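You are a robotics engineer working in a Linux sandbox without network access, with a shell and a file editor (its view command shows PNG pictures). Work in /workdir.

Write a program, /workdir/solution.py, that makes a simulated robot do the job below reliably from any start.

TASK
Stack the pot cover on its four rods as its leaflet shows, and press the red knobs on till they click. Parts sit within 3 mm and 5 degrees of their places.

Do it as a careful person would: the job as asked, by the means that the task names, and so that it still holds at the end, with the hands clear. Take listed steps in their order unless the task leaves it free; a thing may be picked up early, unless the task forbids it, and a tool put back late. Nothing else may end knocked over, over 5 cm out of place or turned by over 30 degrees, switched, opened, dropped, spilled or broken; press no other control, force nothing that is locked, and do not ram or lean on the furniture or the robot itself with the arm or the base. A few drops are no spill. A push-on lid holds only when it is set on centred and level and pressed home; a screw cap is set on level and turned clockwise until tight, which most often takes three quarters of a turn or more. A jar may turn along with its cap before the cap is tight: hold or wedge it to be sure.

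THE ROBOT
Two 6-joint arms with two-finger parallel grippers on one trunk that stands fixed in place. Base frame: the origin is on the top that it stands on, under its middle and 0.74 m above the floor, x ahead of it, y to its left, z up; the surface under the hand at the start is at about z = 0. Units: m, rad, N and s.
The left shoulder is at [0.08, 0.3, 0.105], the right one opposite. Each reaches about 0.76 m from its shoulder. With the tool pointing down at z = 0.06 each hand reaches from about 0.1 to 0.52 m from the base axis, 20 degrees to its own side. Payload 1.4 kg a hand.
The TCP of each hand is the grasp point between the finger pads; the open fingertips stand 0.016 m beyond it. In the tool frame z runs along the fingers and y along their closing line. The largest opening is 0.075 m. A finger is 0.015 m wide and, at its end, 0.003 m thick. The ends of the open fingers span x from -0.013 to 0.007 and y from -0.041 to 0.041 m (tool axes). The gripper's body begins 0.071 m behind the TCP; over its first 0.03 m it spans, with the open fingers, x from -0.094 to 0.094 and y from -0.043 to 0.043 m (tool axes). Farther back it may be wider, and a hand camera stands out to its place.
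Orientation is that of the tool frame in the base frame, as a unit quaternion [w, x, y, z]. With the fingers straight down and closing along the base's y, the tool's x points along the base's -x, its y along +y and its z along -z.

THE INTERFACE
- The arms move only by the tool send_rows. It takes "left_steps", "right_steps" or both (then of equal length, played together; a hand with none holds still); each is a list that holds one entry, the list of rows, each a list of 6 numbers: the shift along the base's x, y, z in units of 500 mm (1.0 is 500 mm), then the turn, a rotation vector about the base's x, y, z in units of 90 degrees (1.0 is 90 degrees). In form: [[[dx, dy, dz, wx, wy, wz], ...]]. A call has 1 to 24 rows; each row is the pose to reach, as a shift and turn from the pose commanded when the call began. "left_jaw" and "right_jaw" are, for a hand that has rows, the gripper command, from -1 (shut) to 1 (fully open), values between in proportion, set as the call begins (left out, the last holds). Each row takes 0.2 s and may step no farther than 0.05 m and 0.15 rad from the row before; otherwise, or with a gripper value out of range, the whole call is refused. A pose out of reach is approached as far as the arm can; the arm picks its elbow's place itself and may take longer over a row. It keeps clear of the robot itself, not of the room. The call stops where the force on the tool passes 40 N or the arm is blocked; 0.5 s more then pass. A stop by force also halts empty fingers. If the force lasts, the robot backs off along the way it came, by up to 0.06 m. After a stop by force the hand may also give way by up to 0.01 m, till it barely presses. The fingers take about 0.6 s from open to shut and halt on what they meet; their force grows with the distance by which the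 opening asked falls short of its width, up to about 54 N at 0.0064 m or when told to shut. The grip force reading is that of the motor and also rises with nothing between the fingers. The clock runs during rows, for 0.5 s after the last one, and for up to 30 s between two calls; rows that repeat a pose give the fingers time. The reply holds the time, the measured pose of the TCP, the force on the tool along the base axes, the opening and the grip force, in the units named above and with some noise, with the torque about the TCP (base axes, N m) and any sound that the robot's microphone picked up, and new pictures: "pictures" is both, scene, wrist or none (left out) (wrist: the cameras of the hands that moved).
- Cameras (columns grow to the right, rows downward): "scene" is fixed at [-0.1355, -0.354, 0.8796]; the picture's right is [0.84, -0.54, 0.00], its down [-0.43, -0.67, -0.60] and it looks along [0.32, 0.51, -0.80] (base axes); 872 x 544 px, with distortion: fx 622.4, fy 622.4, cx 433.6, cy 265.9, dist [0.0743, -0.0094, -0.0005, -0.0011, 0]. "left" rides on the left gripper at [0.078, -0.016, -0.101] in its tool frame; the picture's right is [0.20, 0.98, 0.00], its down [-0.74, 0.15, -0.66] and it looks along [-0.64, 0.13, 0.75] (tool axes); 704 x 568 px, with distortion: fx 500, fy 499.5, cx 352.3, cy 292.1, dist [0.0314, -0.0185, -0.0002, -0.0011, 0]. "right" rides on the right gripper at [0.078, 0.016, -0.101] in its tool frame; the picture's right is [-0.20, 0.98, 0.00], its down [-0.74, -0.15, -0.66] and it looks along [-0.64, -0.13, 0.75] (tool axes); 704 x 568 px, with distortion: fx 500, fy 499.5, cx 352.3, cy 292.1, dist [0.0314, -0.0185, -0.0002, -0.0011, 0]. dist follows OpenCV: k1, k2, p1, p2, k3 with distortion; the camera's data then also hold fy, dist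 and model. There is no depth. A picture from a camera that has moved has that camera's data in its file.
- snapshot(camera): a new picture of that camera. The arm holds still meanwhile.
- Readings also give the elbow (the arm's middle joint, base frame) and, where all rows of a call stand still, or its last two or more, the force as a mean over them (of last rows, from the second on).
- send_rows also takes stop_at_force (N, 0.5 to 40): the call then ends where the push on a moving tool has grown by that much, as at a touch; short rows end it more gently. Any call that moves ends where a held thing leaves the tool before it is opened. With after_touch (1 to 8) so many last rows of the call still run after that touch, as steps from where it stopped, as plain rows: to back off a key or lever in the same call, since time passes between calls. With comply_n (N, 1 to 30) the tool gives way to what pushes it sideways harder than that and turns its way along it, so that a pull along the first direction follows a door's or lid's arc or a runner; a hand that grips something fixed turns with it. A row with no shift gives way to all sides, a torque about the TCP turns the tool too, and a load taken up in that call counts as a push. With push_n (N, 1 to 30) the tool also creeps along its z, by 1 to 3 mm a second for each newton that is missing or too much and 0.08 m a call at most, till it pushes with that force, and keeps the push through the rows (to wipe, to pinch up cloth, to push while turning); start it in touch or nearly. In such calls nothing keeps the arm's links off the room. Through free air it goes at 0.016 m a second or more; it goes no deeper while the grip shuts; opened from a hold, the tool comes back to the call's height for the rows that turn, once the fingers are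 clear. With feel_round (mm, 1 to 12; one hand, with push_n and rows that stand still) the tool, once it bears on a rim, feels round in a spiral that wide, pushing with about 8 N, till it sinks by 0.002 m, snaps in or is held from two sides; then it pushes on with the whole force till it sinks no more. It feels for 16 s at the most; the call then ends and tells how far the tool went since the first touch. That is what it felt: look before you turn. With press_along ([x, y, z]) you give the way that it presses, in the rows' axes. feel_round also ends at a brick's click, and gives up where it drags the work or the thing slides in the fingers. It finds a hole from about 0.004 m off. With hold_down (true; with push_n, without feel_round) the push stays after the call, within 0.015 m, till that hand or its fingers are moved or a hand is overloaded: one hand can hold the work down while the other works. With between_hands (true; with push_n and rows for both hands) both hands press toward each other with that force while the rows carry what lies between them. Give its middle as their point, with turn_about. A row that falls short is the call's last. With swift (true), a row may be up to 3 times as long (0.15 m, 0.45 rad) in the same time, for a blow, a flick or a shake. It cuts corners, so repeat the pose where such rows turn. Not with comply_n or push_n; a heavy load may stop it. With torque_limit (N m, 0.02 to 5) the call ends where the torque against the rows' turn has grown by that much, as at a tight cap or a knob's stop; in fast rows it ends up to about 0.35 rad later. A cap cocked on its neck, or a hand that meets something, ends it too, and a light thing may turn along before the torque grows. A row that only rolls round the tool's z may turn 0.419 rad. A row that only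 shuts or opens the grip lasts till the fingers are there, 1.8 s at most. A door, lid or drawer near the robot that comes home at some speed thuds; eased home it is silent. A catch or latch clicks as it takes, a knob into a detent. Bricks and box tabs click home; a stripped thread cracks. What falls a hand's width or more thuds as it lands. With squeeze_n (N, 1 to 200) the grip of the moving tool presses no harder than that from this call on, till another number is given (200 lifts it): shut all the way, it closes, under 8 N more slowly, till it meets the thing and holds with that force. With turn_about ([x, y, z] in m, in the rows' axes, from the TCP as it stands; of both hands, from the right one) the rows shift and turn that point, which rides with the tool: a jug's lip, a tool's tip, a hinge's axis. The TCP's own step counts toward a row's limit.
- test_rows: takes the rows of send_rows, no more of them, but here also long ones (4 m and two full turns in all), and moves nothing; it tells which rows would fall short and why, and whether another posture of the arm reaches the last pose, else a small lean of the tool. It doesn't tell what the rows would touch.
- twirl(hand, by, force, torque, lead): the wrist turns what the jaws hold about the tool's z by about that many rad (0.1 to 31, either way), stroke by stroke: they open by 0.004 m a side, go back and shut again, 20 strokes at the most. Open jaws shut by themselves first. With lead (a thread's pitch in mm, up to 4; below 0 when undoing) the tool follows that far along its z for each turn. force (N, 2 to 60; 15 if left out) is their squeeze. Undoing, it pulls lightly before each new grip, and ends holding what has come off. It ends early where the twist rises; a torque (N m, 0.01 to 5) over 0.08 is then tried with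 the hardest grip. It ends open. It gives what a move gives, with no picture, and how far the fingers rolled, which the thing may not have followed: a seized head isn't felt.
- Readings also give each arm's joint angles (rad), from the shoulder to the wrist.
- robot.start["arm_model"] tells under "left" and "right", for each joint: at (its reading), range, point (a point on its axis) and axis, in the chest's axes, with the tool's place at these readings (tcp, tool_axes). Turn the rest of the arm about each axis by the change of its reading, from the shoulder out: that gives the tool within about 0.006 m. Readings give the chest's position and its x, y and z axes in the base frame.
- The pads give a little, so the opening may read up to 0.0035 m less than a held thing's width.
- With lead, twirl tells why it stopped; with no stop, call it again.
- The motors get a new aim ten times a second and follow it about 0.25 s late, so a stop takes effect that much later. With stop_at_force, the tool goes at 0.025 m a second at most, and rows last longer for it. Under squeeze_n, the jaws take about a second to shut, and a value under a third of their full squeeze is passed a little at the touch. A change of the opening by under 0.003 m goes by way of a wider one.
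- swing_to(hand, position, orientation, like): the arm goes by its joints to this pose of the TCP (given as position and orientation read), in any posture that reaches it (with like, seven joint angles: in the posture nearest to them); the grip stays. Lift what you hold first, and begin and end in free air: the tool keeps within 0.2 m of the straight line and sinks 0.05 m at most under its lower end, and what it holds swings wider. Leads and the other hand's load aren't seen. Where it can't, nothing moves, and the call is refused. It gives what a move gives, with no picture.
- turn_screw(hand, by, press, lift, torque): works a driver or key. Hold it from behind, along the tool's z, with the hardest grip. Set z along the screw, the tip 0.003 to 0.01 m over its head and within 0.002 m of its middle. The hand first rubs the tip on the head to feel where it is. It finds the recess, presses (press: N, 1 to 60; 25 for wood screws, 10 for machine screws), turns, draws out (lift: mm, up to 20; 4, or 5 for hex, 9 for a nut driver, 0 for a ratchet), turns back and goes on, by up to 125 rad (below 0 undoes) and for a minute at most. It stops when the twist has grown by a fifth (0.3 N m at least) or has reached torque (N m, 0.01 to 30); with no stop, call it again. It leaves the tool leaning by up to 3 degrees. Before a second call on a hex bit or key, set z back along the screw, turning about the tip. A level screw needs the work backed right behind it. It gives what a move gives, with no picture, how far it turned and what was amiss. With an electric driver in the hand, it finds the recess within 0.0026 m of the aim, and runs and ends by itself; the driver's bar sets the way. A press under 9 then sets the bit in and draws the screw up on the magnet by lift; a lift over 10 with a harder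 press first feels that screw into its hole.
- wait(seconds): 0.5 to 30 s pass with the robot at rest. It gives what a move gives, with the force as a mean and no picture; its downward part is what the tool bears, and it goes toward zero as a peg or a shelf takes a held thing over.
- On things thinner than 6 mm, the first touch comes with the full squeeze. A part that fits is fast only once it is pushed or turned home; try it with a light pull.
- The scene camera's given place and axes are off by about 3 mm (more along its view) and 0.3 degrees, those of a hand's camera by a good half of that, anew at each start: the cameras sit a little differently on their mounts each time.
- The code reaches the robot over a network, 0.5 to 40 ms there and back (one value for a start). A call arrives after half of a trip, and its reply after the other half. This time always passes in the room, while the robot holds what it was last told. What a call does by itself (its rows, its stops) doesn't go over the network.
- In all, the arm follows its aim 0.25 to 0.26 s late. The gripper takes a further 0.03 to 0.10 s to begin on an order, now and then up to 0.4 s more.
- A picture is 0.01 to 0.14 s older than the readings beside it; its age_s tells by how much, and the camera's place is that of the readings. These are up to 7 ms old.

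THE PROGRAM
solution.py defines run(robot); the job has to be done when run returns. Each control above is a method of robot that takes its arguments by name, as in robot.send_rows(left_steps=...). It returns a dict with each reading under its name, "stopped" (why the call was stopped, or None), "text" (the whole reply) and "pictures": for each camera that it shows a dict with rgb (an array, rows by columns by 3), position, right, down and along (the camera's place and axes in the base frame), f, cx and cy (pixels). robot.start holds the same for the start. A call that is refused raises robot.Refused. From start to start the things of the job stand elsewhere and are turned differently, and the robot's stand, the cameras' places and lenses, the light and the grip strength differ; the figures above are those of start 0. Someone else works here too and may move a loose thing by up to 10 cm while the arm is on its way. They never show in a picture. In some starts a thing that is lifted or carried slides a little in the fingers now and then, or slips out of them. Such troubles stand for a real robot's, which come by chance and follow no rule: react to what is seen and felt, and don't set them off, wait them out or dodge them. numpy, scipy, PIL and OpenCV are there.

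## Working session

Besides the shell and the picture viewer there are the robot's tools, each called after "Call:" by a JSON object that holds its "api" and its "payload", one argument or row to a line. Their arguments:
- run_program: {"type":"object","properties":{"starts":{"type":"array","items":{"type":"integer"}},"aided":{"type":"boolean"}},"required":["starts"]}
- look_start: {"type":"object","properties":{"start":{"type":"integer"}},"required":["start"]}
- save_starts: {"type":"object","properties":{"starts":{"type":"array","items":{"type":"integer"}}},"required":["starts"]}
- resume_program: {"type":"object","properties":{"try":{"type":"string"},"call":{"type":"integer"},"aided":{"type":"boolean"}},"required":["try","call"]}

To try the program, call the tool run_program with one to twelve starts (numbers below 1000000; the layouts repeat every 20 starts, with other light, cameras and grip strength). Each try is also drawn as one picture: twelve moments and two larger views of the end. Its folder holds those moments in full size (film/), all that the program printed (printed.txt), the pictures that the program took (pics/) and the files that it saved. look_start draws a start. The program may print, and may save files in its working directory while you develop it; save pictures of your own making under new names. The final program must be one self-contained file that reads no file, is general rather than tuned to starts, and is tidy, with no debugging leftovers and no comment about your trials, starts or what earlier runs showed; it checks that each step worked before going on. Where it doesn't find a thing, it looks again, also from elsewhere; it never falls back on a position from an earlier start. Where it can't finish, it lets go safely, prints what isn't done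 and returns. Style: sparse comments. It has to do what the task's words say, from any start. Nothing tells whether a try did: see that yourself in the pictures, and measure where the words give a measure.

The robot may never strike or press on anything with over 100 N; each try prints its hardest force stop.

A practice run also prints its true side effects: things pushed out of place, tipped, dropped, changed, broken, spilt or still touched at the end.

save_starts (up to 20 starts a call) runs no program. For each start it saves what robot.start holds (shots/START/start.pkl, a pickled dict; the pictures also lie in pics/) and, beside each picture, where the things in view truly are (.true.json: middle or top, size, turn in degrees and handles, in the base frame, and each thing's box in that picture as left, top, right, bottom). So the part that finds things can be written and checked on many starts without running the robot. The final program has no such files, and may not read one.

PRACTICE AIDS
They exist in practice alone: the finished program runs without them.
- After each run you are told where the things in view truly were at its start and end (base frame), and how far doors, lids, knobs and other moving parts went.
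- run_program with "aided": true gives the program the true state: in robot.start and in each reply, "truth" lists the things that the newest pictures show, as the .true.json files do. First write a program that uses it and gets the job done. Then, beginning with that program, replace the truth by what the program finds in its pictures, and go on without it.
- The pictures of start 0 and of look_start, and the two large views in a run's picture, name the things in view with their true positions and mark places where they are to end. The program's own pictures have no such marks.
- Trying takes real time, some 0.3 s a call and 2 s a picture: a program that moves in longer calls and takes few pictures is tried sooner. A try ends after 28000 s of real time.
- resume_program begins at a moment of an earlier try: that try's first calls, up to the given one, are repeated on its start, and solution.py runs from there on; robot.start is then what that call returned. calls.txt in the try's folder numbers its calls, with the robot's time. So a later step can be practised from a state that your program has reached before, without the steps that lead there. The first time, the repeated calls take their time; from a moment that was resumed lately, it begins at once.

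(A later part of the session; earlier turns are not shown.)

```bash
cd /workdir && cat src/80_task.py dev/hooks.py dev/build.py dev/d.py
```

```text
# ---------------------------------------------------------------- the job

MAX_STEPS = 60
MAX_STEPS_PER_PART = 14
MAX_SECONDS = 1500
TOUCH = 12
PRESS = 32
SEATED = 0.003


class Job:
    def __init__(self, robot):
        self.world = World()
        self.arms = left, right = [Arm(robot, name, self.world) for name in ('left', 'right')]
        left.other, right.other = right, left
        self.survey = Survey(robot, self.world, self.arms)
        self.busy = None
        self.unsure = None

    def choose(self, kind):
        """The next move, for a part that the same arm has just seen from close by."""
        world, seats = self.world, self.world.free_seats(kind)
        parts, fresh = self.survey.known(kind), None
        for _ in range(6):
            move = plan_move(world, self.arms, parts, seats, self.busy)
            if move is None and fresh:
                parts = self.survey.known(kind)
                move = (plan_move(world, self.arms, parts, seats, self.busy)
                        or plan_clearing(world, self.arms, parts + seats))
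                if move is None:
                    break
            trace('plan', move and (move.arm.name, brief(move.part), 'seat' if move.seat else 'relay', 'lean', round(np.arctan2(move.in_hand[2, 0], move.in_hand[0, 0] * -1) / DEG), mm(move.in_hand[:3, 3]), round(float(move.cost), 1), mm(move.goal[:3, 3])))  # DBG
            if move is None:
                part = min(parts, key=lambda p: p.sharpness)
                arm, posture = self.arms[int(part.pose[1, 3] < 0)], None
            elif (move.arm, move.part) == fresh:
                return move
            else:
                arm, part = move.arm, move.part
                posture = arm.calibration.solve(raised(move.tool, APPROACH))[0]
            self.survey.inspect(arm, part, posture)
            self.busy, fresh = arm, (arm, part)
            parts = [part] if part.kind == kind else self.survey.known(kind)
        raise Trouble(f'no way was found to bring a {seats[0].name} to its place')

    def pick(self, move):
        arm, part = move.arm, move.part
        arm.go(raised(move.tool, APPROACH), move.opening)
        cov = np.diag([0.002] * 3 + [0.02] * 3) ** 2
        fit = refit(arm.look(), part, [part.pose], cov, self.world.screens([part]))
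        trace('  pre-grasp', fit.match, fit.share, mm(gap(part.pose, fit.pose)))  # DBG
        part.failures.append((arm.name, move.tool))
        if fit.match < 0.42 or apart(fit.pose, part.pose) > 0.008:
            raise Trouble(f'the {part.name} is no longer where it was seen')
        tool = shift(fit.pose[:3, 3] - part.pose[:3, 3]) @ move.tool
        arm.way_out = way_up(tool)
        arm.settle(raised(tool, 0.032), 0.0015)
        if not arm.ease([tool], TOUCH):
            raise Trouble(f'the fingers met something on their way to the {part.name}')
        trace('  at grasp', mm(gap(arm.pose, tool)))  # DBG
        arm.grip(0)
        trace('  gripped', arm.opening, mm(gap(arm.pose, tool)), arm.force)  # DBG
        if abs(arm.opening - 2 * part.half[1]) > 0.005:
            arm.grip(move.opening)
            raise Trouble(f'the grip missed the {part.name}')
        self.world.loose.remove(part)
        arm.held, arm.in_hand = part, move.in_hand
        arm.withdraw()
        part.failures.clear()

    def plan_held(self, arm, kind):
        """A move for the part as it now lies in the hand."""
        part, seats = arm.held, self.world.free_seats(kind)
        hold = Move(0, arm, part, arm.in_hand)
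        upright = abs(arm.in_hand[2, 2]) > 0.5
        if part.kind == kind and upright and not part.failures:
            spins = GRIPS[part.is_knob].spins
            goals = np.concatenate([seat.pose @ spins for seat in seats])
            cost = threading_cost(arm, seats[0], goals, inv(arm.in_hand), 0.5)[0]
            if np.isfinite(cost.min()):
                return dataclasses.replace(hold, goal=goals[cost.argmin()], seat=seats[cost.argmin() // len(spins)])
        seatings = {a: seat_options(a, seats) for a in self.arms if part.kind == kind}
        move = relay(self.world, [hold], seatings, upright) or relay(self.world, [hold], seatings, not upright)
        if move is None:
            raise Trouble(f'no place was found to lay the {part.name} down')
        return move

    def way_to_seat(self, move):
        """Tool poses from the seat up to the stand-off, for the part as it now lies in the hand."""
        grip = inv(move.arm.in_hand)
        cost, tilt = threading_cost(move.arm, move.seat, move.goal[None], grip, 0)
        if not np.isfinite(cost[0]):
            raise Trouble(f'the {move.part.name} has shifted too far in the fingers')
        return [pose @ grip for pose in way_off_rods(move.goal, move.seat.half[2], tilt[0])]

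    def line_up(self, move):
        """Holds the part just over the rod tips, until a look confirms its place."""
        arm = move.arm
        for _ in range(3):
            arm.glide(self.way_to_seat(move)[-2])
            arm.look()
            way = self.way_to_seat(move)
            if apart(arm.pose, way[-2]) < 0.005:
                break
        arm.settle(way[-2], 0.0006)
        arm.way_out = way
        return way

    def thread(self, move):
        """Brings the part over the rods and a little way down them."""
        arm, seat = move.arm, move.seat
        for attempt in range(3):
            if attempt == 2:
                self.survey.sight_floor(arm, arm.q)
            arm.go(self.way_to_seat(move)[-1])
            self.unsure, arm.clicked = seat, False
            arm.look()
            way = self.line_up(move)
            arm.ease([way[2]], TOUCH, 1 if seat.is_knob else 2)
            if (arm.pose @ arm.in_hand)[2, 3] - seat.half[2] < ROD_TOP - 0.005:
                return
            arm.withdraw()
        move.part.failures.append((arm.name, arm.pose))
        raise Trouble(f'the {move.part.name} does not go over the rod tips')

    def bring_home(self, move):
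        """Takes a threaded slat down to its seat, or presses a knob until it clicks. True if that was felt."""
        arm = move.arm
        for depth in (0.005, 0.010, 0.016, 0.024):
            home = move.goal @ inv(arm.in_hand)
            if move.seat.is_knob:
                if not arm.clicked:
                    arm.ease([shift(-depth * Z) @ home], PRESS, 1)
                if arm.clicked:
                    arm.settle(home, 0.002)
                    return True
            elif arm.ease([home], TOUCH + 3):
                return True
            arm.look()
            home = move.goal @ inv(arm.in_hand)
            arm.settle(shift((arm.pose[2, 3] - home[2, 3] + 0.002) * Z) @ home, 0.001)
        return False

    def seat(self, move):
        """Brings a threaded part home, lets go and looks at it."""
        arm, seat = move.arm, move.seat
        felt = self.bring_home(move)
        arm.release(RELEASE)
        arm.withdraw()
        pose = self.survey.on_rods(arm.look(), seat)
        if not felt or (pose is not None and apart(pose, seat.pose) > SEATED):
            raise Trouble(f'the {seat.name} does not seem to be home')
        self.world.stacked.append(seat)
        self.unsure = None

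    def regrip(self, seat, pose):
        """Takes hold of a part that sits on its rods short of home."""
        options = [(cost, arm, grip, goal) for arm in self.arms
                   for cost, goal, _, grip in zip(*seat_options(arm, [seat]), GRIPS[seat.is_knob].poses)]
        cost, arm, grip, goal = min(options, key=lambda option: option[0])
        move = Move(cost, arm, Part(seat.kind, pose), inv(grip), goal=goal, seat=seat)
        self.busy, arm.in_hand, arm.clicked = arm, move.in_hand, False
        way = self.way_to_seat(move)
        tool = shift((pose[2, 3] - goal[2, 3]) * Z) @ way[0]
        arm.go(shift(max(tool[2, 3] + 0.032 - way[-1][2, 3], 0) * Z) @ way[-1], RELEASE)
        arm.way_out = way
        if not arm.ease([tool], TOUCH):
            raise Trouble(f'the fingers met something on their way to the {seat.name}')
        arm.grip(0)
        arm.held = move.part
        arm.look()
        return move

    def lay_down(self, move):
        arm, part = move.arm, move.part
        arm.go(raised(move.goal @ inv(arm.in_hand), APPROACH))
        self.survey.take_in(arm.look())
        tool = move.goal @ inv(arm.in_hand)
        if clearance(carry(move.goal[None], part.skin), 0, self.world.parts()) < -0.001 or not np.isfinite(
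                access_cost(arm, way_up(tool[None]), 0.033, spare=0)):
            raise Trouble(f'the place for the {part.name} does not suit any more')
        arm.way_out = way_up(tool)
        arm.glide(raised(tool, 0.028))
        arm.ease([shift(-0.001 * Z) @ tool], TOUCH)
        if arm.pose[2, 3] - tool[2, 3] > 0.008:
            raise Trouble(f'the {part.name} met something on its way down')
        arm.release(RELEASE - 0.004 * (abs(tool[2, 1]) > 0.5))
        part.pose, part.sharpness = move.goal, 0.4
        if part.tilt() < 0.7:
            part.pose = rested(self.world, levelled(part), part.skin)
        self.world.loose.append(part)
        arm.withdraw()

    def resolve(self):
        """Finds out where a part is that left the hand over its rods, and brings it home if it is on them."""
        arm, seat = self.busy, self.unsure
        for _ in range(2):
            view = self.survey.close_view(arm, seat, arm.q)
            pose = self.survey.on_rods(view, seat)
            if pose is not None:
                break
            self.survey.fruitless.append(view.pose)
        else:
            self.unsure = None
            return
        self.world.loose = [part for part in self.world.loose if apart(part.pose, pose) > 0.02]
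        if apart(pose, seat.pose) < SEATED and (arm.clicked or not seat.is_knob):
            self.world.stacked.append(seat)
            self.unsure = None
        else:
            self.seat(self.regrip(seat, pose))

    def step(self, kind):
        holder = next((arm for arm in self.arms if arm.held), None)
        if holder is not None:
            move = self.plan_held(holder, kind)
        elif self.unsure is not None:
            self.resolve()
            return
        else:
            self.survey.find(kind)
            move = self.choose(kind)
            self.pick(move)
        self.unsure = None
        if move.seat is None:
            self.lay_down(move)
        else:
            self.thread(move)
            self.seat(move)

    def attempt(self, action, *arguments):
        try:
            action(*arguments)
        except Trouble as trouble:
            print(f'Trouble: {trouble}.')
            trace('TROUBLE', trouble)  # DBG
            for arm in self.arms:
                arm.recover()
                if arm.lost is not None:
                    self.survey.suspect(arm.lost)
                    arm.lost = None
            return False
        return True

    def work(self):
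        world = self.world
        if not any(self.attempt(self.survey.find_cover) for _ in range(3)):
            return
        for arm in self.arms:
            any(self.attempt(self.survey.calibrate, arm) for _ in range(3))
        self.attempt(self.survey.take_stock)
        counts = []
        for _ in range(MAX_STEPS):
            kind = next(filter(world.free_seats, LAYERS), None)
            counts.append(len(world.stacked))
            if kind is None or counts.count(counts[-1]) > MAX_STEPS_PER_PART or self.arms[0].time > MAX_SECONDS:
                break
            self.attempt(self.step, kind)

    def finish(self):
        for arm in self.arms:
            if arm.held is not None:
                arm.held.failures.append((arm.name, arm.pose))
                any(self.attempt(self.step, arm.held.kind) or arm.held is None for _ in range(3))
            any(self.attempt(arm.park) for _ in range(2))


def run(robot):
    job = Job(robot)
    job.work()
    job.finish()
    if job.world.floor is None:
        print('Not done: the floor of the cover was not found.')
        return
    left_out = [seat.name for kind in LAYERS for seat in job.world.free_seats(kind)]
    print('Not done: still to be put on: ' + ', '.join(left_out) + '.' if left_out else 'The pot cover is stacked.')
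import pickle, time, traceback
np.set_printoptions(precision=4,suppress=True,linewidth=200)
LIMIT=1000
class Rec:
    """Development wrapper: logs every call."""
    now=None
    def __init__(s, robot):
        s.r=robot; s.start=robot.start; s.Refused=robot.Refused; s.log=[]; s.t0=time.time(); s.wait=0
        s.lines=[]; s.views=[]; s.t=0; Rec.now=s; s.npic=0
    def __getattr__(s,name):
        def call(**kw):
            if time.time()-s.t0>LIMIT or s.t>LIMIT: raise RuntimeError('watchdog')
            t=time.time(); r=getattr(s.r,name)(**kw); s.wait+=time.time()-t
            s.t=r.get('time_s',s.t); s.last=r
            s.log.append((name,kw,r,time.time()-t))
            if r.get('stopped'): trace('   stopped:',r['stopped'])
            for k in r:
                if 'sound' in k or 'heard' in k: trace('   sound:',k,r[k])
            return r
        return call
    def save(s,extra=None):
        pickle.dump((s.start,s.log,s.views),open('log.pkl','wb'))
        open('trace.txt','w').write('\n'.join(s.lines)+'\n')
        print('real',round(time.time()-s.t0),'waiting',round(s.wait),'sim',round(s.t),'calls',len(s.log),'views',len(s.views))
VERBOSE=[False]
def trace(*a):
    s=Rec.now
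    if s and time.time()-s.t0>LIMIT+60: raise RuntimeError('watchdog')
    line=(f'[{len(s.log)} t={s.t:.0f}] ' if s else '')+' '.join(str(round(x,4)) if isinstance(x,float) else str(x) for x in a)
    if s: s.lines.append(line)
    if VERBOSE[0]: print(line)
def mm(d): return (np.asarray(d)*1000).round(1)
def brief(p): return f'{p.kind} {mm(p.pose[:3,3])} yaw {np.arctan2(p.pose[1,0],p.pose[0,0])/DEG:.0f} tilt {p.tilt()/DEG:.0f} m {p.match:.2f} s {p.sharpness:.2f}'
def keep_view(view,world,name,arm=None):
    s=Rec.now
    if s is None: return
    s.views.append(dict(call=len(s.log),cam=name,pose=view.pose,cov=view.cov,robot=np.array(view.robot),floor=world.floor,
        loose=[(p.kind,p.pose) for p in world.loose],stacked=[(p.kind,p.pose) for p in world.stacked],
        held=None if arm is None or arm.held is None else (arm.held.kind,arm.in_hand),
        mount=None if arm is None else arm.calibration.mount(),opening=None if arm is None else arm.opening))
if 'run' in globals():
    _run=run
    def run(robot):
        robot=Rec(robot)
        try: _run(robot)
        except Exception: print(traceback.format_exc()[-1500:])
        finally: robot.save()
"""python3 dev/build.py [dev|final|extra files]"""
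import glob,sys
src='\n\n'.join(open(f).read() for f in sorted(glob.glob('/workdir/src/*.py')))
hooks=open('/workdir/dev/hooks.py').read()
open('/workdir/dev/lib.py','w').write(src+'\n\n'+hooks)
if len(sys.argv)>1:
    if sys.argv[1]=='final':
        out=''.join(l for l in src.splitlines(True) if not l.rstrip().endswith('# DBG'))
    else:
        out=src+'\n\n'+hooks+''.join('\n\n'+open(f).read() for f in sys.argv[1:] if f!='dev')
    open('/workdir/solution.py','w').write(out)
"""Dataset helpers."""
from u import *
from lib import *
import lib
def load(run):
    d=glob.glob(f'/workdir/runs/{run}*')[0]
    return pickle.load(open(d+'/log.pkl','rb'))
def mkview(log,v):
    reply=log[v['call']-1][2]
    view=View(reply['pictures'][v['cam']],v['pose'],v['cov'],list(v['robot']));view.truth=reply.get('truth')
    W=World();W.floor=v['floor'];W.loose=[Part(k,p) for k,p in v['loose']];W.stacked=[Part(k,p) for k,p in v['stacked']]
    balance(view,W)
    return view,W
def draw(im,v,part,c=(0,255,0),solids=()):
    e,_=edges_in_view(v,part.outline,part.pose,solids)
    for u in v.project(e[:,:3]): cv2.circle(im,tuple((u*4).round().astype(int)),4,c,-1,cv2.LINE_AA,2)
def img(v,label=None):
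    im=v.image.astype(np.uint8).copy()
    if label is not None: cv2.putText(im,str(label),(8,30),0,1,(255,0,255),2)
    return im
if __name__=='__main__':
    st,log,views=load(sys.argv[1]);ims=[]
    for i in eval(sys.argv[2]):
        v,W=mkview(log,views[i]);im=img(v,i)
        if views[i]['held']: draw(im,v,Part(views[i]['held'][0],v.pose@inv(views[i]['mount'])@views[i]['held'][1]))
        ims.append(im)
    montage(ims,int(sys.argv[3]),'/tmp/m.png',float(sys.argv[4]))
```

```bash
cd /workdir && python3 dev/build.py dev && cat dev/u.py dev/mock.py | head -260; nproc; free -g
```

```text
import numpy as np, cv2, pickle, json, glob, sys, os
sys.path.insert(0,'/workdir/dev')
np.set_printoptions(precision=4,suppress=True,linewidth=200)
def montage(ims,cols,path,scale=1):
    h=max(i.shape[0] for i in ims);w=max(i.shape[1] for i in ims)
    rows=(len(ims)+cols-1)//cols
    M=np.zeros((rows*h,cols*w,3),np.uint8)
    for k,i in enumerate(ims):
        if i.ndim==2: i=np.dstack([i]*3)
        M[k//cols*h:k//cols*h+i.shape[0],k%cols*w:k%cols*w+i.shape[1]]=i
    if scale!=1: M=cv2.resize(M,None,fx=scale,fy=scale,interpolation=cv2.INTER_AREA if scale<1 else cv2.INTER_CUBIC)
    cv2.imwrite(path,M[:,:,::-1])
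def camRT(p):
    R=np.array([p['right'],p['down'],p['along']]).T
    u,_,v=np.linalg.svd(R); return u@v,np.array(p['position'])
def proj(p,X,R=None,t=None):
    if R is None: R,t=camRT(p)
    Y=(np.asarray(X)-t)@R
    x=Y[...,0]/Y[...,2];y=Y[...,1]/Y[...,2];k1,k2,p1,p2,k3=p['dist']
    r=x*x+y*y;g=1+k1*r+k2*r*r
    return np.stack([p['f']*(x*g+2*p1*x*y+p2*(r+2*x*x))+p['cx'],p['fy']*(y*g+p1*(r+2*y*y)+2*p2*x*y)+p['cy']],-1)
def line(im,a,b,c=(0,255,0)):
    if np.abs(np.r_[a,b]).max()<5000: cv2.line(im,tuple(int(round(v*16)) for v in a),tuple(int(round(v*16)) for v in b),c,1,cv2.LINE_AA,4)
"""Kinematic stand-in for the robot, with mocked perception: tests the logic only."""
from tplan import *
import lib
class Refused(Exception): pass
class Mock:
    Refused=Refused
    def __init__(s,seed,faults):
        s.rng=rng=np.random.default_rng(seed);s.W,A=world_of(seed%20,rng);s.A={a.name:a for a in A};s.start=A[0].robot.start;s.t=0;s.faults=faults;s.notes=[]
        W=s.W
        if seed>=100: W.loose=[]
        for k in LAYERS:
            while sum(p.kind==k for p in W.loose)<len(W.free_seats(k)):
                p=Part(k,None);s.scatter(p,np.r_[.32,W.floor[1,3]],[.19,.38],.15);W.loose.append(p)
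        for a in A: a.calibration.values=rng.normal(size=24)*Calibration.SPREAD*.8;a.jaw=.075
        s.worst=1
    def scatter(s,p,c,r,tip):
        W=s.W
        for k in range(2000):
            T=shift([*(c+s.rng.uniform(-1,1,2)*r*(1+k/200)),.03])@about(Z,s.rng.uniform(0,7))
            if s.rng.random()<tip: T=T@about(X,np.pi/2)
            if T[0,3]<.13: continue
            T=min(leanings(W,T,p.skin),key=lambda T:unrest(W,T[None],p.skin)[0]);P=carry(T,p.skin)
            boxes=W.cover()+W.parts([p])+[W.leaflet()]+W.MAST+[a.at_rest()[0] for a in s.A.values()]
            if unrest(W,T[None],p.skin)[0]<.002 and min(b.distance(P).min() for b in boxes)>.012 and min(np.linalg.norm(T[:2,3]-a.chain.base[:2]) for a in s.A.values())>.125: p.pose=T;return
    def pic(s,cam):
        p=dict(s.start['pictures'][cam]);p['rgb']=p['rgb']*0
        if cam!='scene':
            a=s.A[cam];T=a.command@a.calibration.given_mount
            p.update(position=T[:3,3],right=T[:3,0],down=T[:3,1],along=T[:3,2])
        return {cam:p}
    def snapshot(s,camera): return dict(pictures=s.pic(camera))
    def send_rows(s,**kw):
        n='left' if 'left_steps' in kw else 'right';a=s.A[n];W=s.W;rows=np.array(kw[n+'_steps'][0])*([.5]*3+[np.pi/2]*3);stopped=None;text=''
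        P=np.array([a.command]+[nudged(a.command,r) for r in rows]);d=gap(P[:-1],P[1:])
        assert len(rows)<=24 and np.linalg.norm(d[:,:3],axis=1).max()<=.05 and np.linalg.norm(d[:,3:],axis=1).max()<=.15,(len(rows),d)
        if n+'_jaw' in kw:
            w=(kw[n+'_jaw']+1)/2*.075
            if w<.02 and not a.held:
                for p in W.loose:
                    if p.box().distance(carry(a.pose,[[0,0,.012]]))[0]<0: a.held=p;a.in_hand=inv(a.pose)@p.pose;W.loose.remove(p);break
                if a.held:
                    H=a.in_hand;k=np.abs(H[1,:3]).argmax();v=H[:3,k]*np.sign(H[1,k])
                    if p.is_knob: v=unit(Y-H[:3,2]*H[1,2])
                    a.in_hand=nudged(H,np.r_[0,-H[1,3],0,np.cross(v,Y)])
            elif w>.03 and a.held:
                p=a.held;a.held=None;p.pose=a.pose@a.in_hand
                if any(apart(p.pose,t.pose)<.003 for t in W.free_seats(p.kind)): W.stacked.append(p)
                else:
                    if p.tilt()<.7: p.pose=levelled(p)
                    p.pose=rested(W,p.pose,p.skin);W.loose.append(p)
            a.opening=.026 if a.held else w
        for T in P[1:]:
            q,sl=a.chain.solve(T)
            if sl<-.005: s.notes.append(f'limit {sl:.3f}')
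            if 'stop_at_force' in kw:
                low=(a.calibration.tool(q)@a.in_hand)[2,3] if a.held and a.held.is_knob else carry(a.calibration.tool(q),[[0,0,.016]])[0,2]-KNOB_HALF if a.opening<.01 else 1
                if .1<low<.1313: T=shift((.1313-low)*Z)@T;q=a.chain.solve(T)[0];stopped='force';text='sound: a click'
            a.command=T;a.q=q;s.t+=.4 if 'stop_at_force' in kw else .2
            r=a.room(q[None],a.opening)[0]
            if r<-.004: s.notes.append(f'touch {r*1000:.0f}');trace('TOUCH',r)
            if a.held and s.faults and 'stop_at_force' not in kw and len(rows)>2:
                if s.rng.random()<.02: a.in_hand=nudged(a.in_hand,s.rng.normal(size=6)*[.003,0,.002,0,.07,0]);trace('SLIDE')
                if s.rng.random()<.004: p=a.held;a.held=None;a.opening=0;s.scatter(p,a.pose[:2,3],.05,.5);W.loose.append(p);stopped='left';trace('SLIP')
            if stopped: break
        if s.faults and len(rows)>2 and 'stop_at_force' not in kw and W.loose and s.rng.random()<.02:
            p=min(W.loose,key=lambda p:apart(p.pose,a.pose));s.scatter(p,p.pose[:2,3],.07,0);trace('MOVED',p.kind)
        s.t+=.5
        r=dict(time_s=s.t,stopped=stopped,heard=text,pictures=s.pic(n) if 'pictures' in kw else {})
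        for m,b in s.A.items():
            j=np.zeros(7);j[b.chain.used]=b.q*b.chain.sign+b.chain.zero
            r.update({m+'_joint angles':j,m+'_position':b.command[:3,3],m+'_gripper_width':b.opening,m+'_force':[0,0,0]})
        s.now=a
        return r
def install(M):
    lib.find_floor=lambda v:(99,M.W.floor)
    def locate(view,floor,cov,solids=()):
        if view.size[0]>800: return None
        view.pose=M.now.pose@M.now.calibration.mount()
        return view.pose,np.diag([1e7]*3+[1e6]*3)
    lib.locate_camera=locate
    def find(view,world,kinds=LAYERS):
        out=[]
        for p in M.W.loose:
            sh=view.shows(carry(p.pose,p.skin),M.W.screens([p])).mean()
            if sh>.6: out.append(Part(p.kind,p.pose.copy(),.8,view.scale(p.pose[:3,3])/1000*sh*sh))
        return out
    lib.find_parts=find
    def share(self,view,solids=()):
        return view.shows(carry(self.pose,self.skin),solids).mean(),float(any(p.kind==self.kind and apart(p.pose,self.pose)<.015 for p in M.W.loose+M.W.stacked))
    Part.colour_share=share
    def refit(view,part,pose,cov,solids):
        f=R();a=M.now;f.share=1;pose=pose[0]
        c=[p.pose for p in M.W.loose+M.W.stacked if p.kind==part.kind]+[shift([9,9,9])]
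        if a.held: c=[view.pose@inv(a.calibration.mount())@a.in_hand]
        T=min(c,key=lambda T:apart(T,pose));f.match=.8*(apart(T,pose)<.012)
        if part.is_knob: f.pose=nudged(pose,np.r_[T[:3,3]-pose[:3,3],np.cross(pose[:3,2],T[:3,2])])
        else: f.pose=min([T]+[T@about(x,np.pi) for x in (X,Y,Z)],key=lambda T:np.linalg.norm(gap(T,pose)))
        return f
    lib.refit=refit
if __name__=='__main__':
    for seed in eval(sys.argv[1]):
        VERBOSE[0]=len(sys.argv)>2
        M=Mock(seed,40<=seed<100 or seed>=200);install(M);t0=time.time();msgs=[]
        lib.print=(lambda *a:(msgs.append(' '.join(map(str,a))),VERBOSE[0] and print(*a)))
        rec=Rec(M);lib._run(rec)
        print(seed,len(M.W.stacked),'sim',round(M.t),'cpu',round(time.time()-t0),'pics',len(rec.views),M.notes[:4],[] if VERBOSE[0] else [m.replace('Trouble: ','')[:60] for m in msgs[:-1]][:6],flush=True)
2
               total        used        free      shared  buff/cache   available
Mem:               3           0           3           0           0           3
Swap:              0           0           0
```

Call:
{"api": "run_program", "payload": {
  "starts": [0],
  "aided": true
}}

```text
start 0: the program ran to its end; ended at 476 s after 281 calls; force stops 0; side effects: none; picture: runs/008_start0/film.png
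truly, at the start (base frame, m): yellow slat middle [0.337, 0.317, 0.027], turned -137.0 degrees; yellow slat middle [0.434, -0.162, 0.027], turned -10.0 degrees; blue slat middle [0.44, 0.449, 0.027], turned -175.0 degrees; blue slat middle [0.156, -0.073, 0.023], turned -162.0 degrees; white slat middle [0.142, 0.444, 0.014], turned -75.0 degrees; white slat middle [0.228, -0.197, 0.027], turned 179.0 degrees; post knob middle [0.343, 0.528, 0.026], turned 127.0 degrees; post knob middle [0.204, 0.092, 0.026], turned 9.0 degrees; post knob middle [0.133, 0.003, 0.012], turned 141.0 degrees; post knob middle [0.445, -0.09, 0.026], turned -92.0 degrees; slat board middle [0.36, 0.15, 0.01], turned -90.0 degrees; pot cover floor middle [0.315, 0.15, 0.071], turned -90.0 degrees; pot cover leaflet middle [0.632, 0.117, 0.133], turned -90.0 degrees
truly, at the end (base frame, m): yellow slat middle [0.379, 0.151, 0.043], turned 89.0 degrees; yellow slat middle [0.252, 0.149, 0.043], turned 90.0 degrees; blue slat middle [0.314, 0.086, 0.073], turned -180.0 degrees; blue slat middle [0.314, 0.214, 0.073], turned -180.0 degrees; white slat middle [0.378, 0.151, 0.103], turned 90.0 degrees; white slat middle [0.251, 0.151, 0.103], turned 90.0 degrees; post knob middle [0.251, 0.086, 0.132], turned -5.0 degrees; post knob middle [0.251, 0.214, 0.132], turned -89.0 degrees; post knob middle [0.379, 0.214, 0.132], turned 0.0 degrees; post knob middle [0.379, 0.086, 0.132], turned -143.0 degrees; pot cover floor middle [0.315, 0.15, 0.071], turned -90.0 degrees; slat board middle [0.36, 0.15, 0.01], turned -90.0 degrees
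Trouble: the yellow slat has shifted too far in the fingers.
The pot cover is stacked.
real 946 waiting 880 sim 476 calls 281 views 75
```

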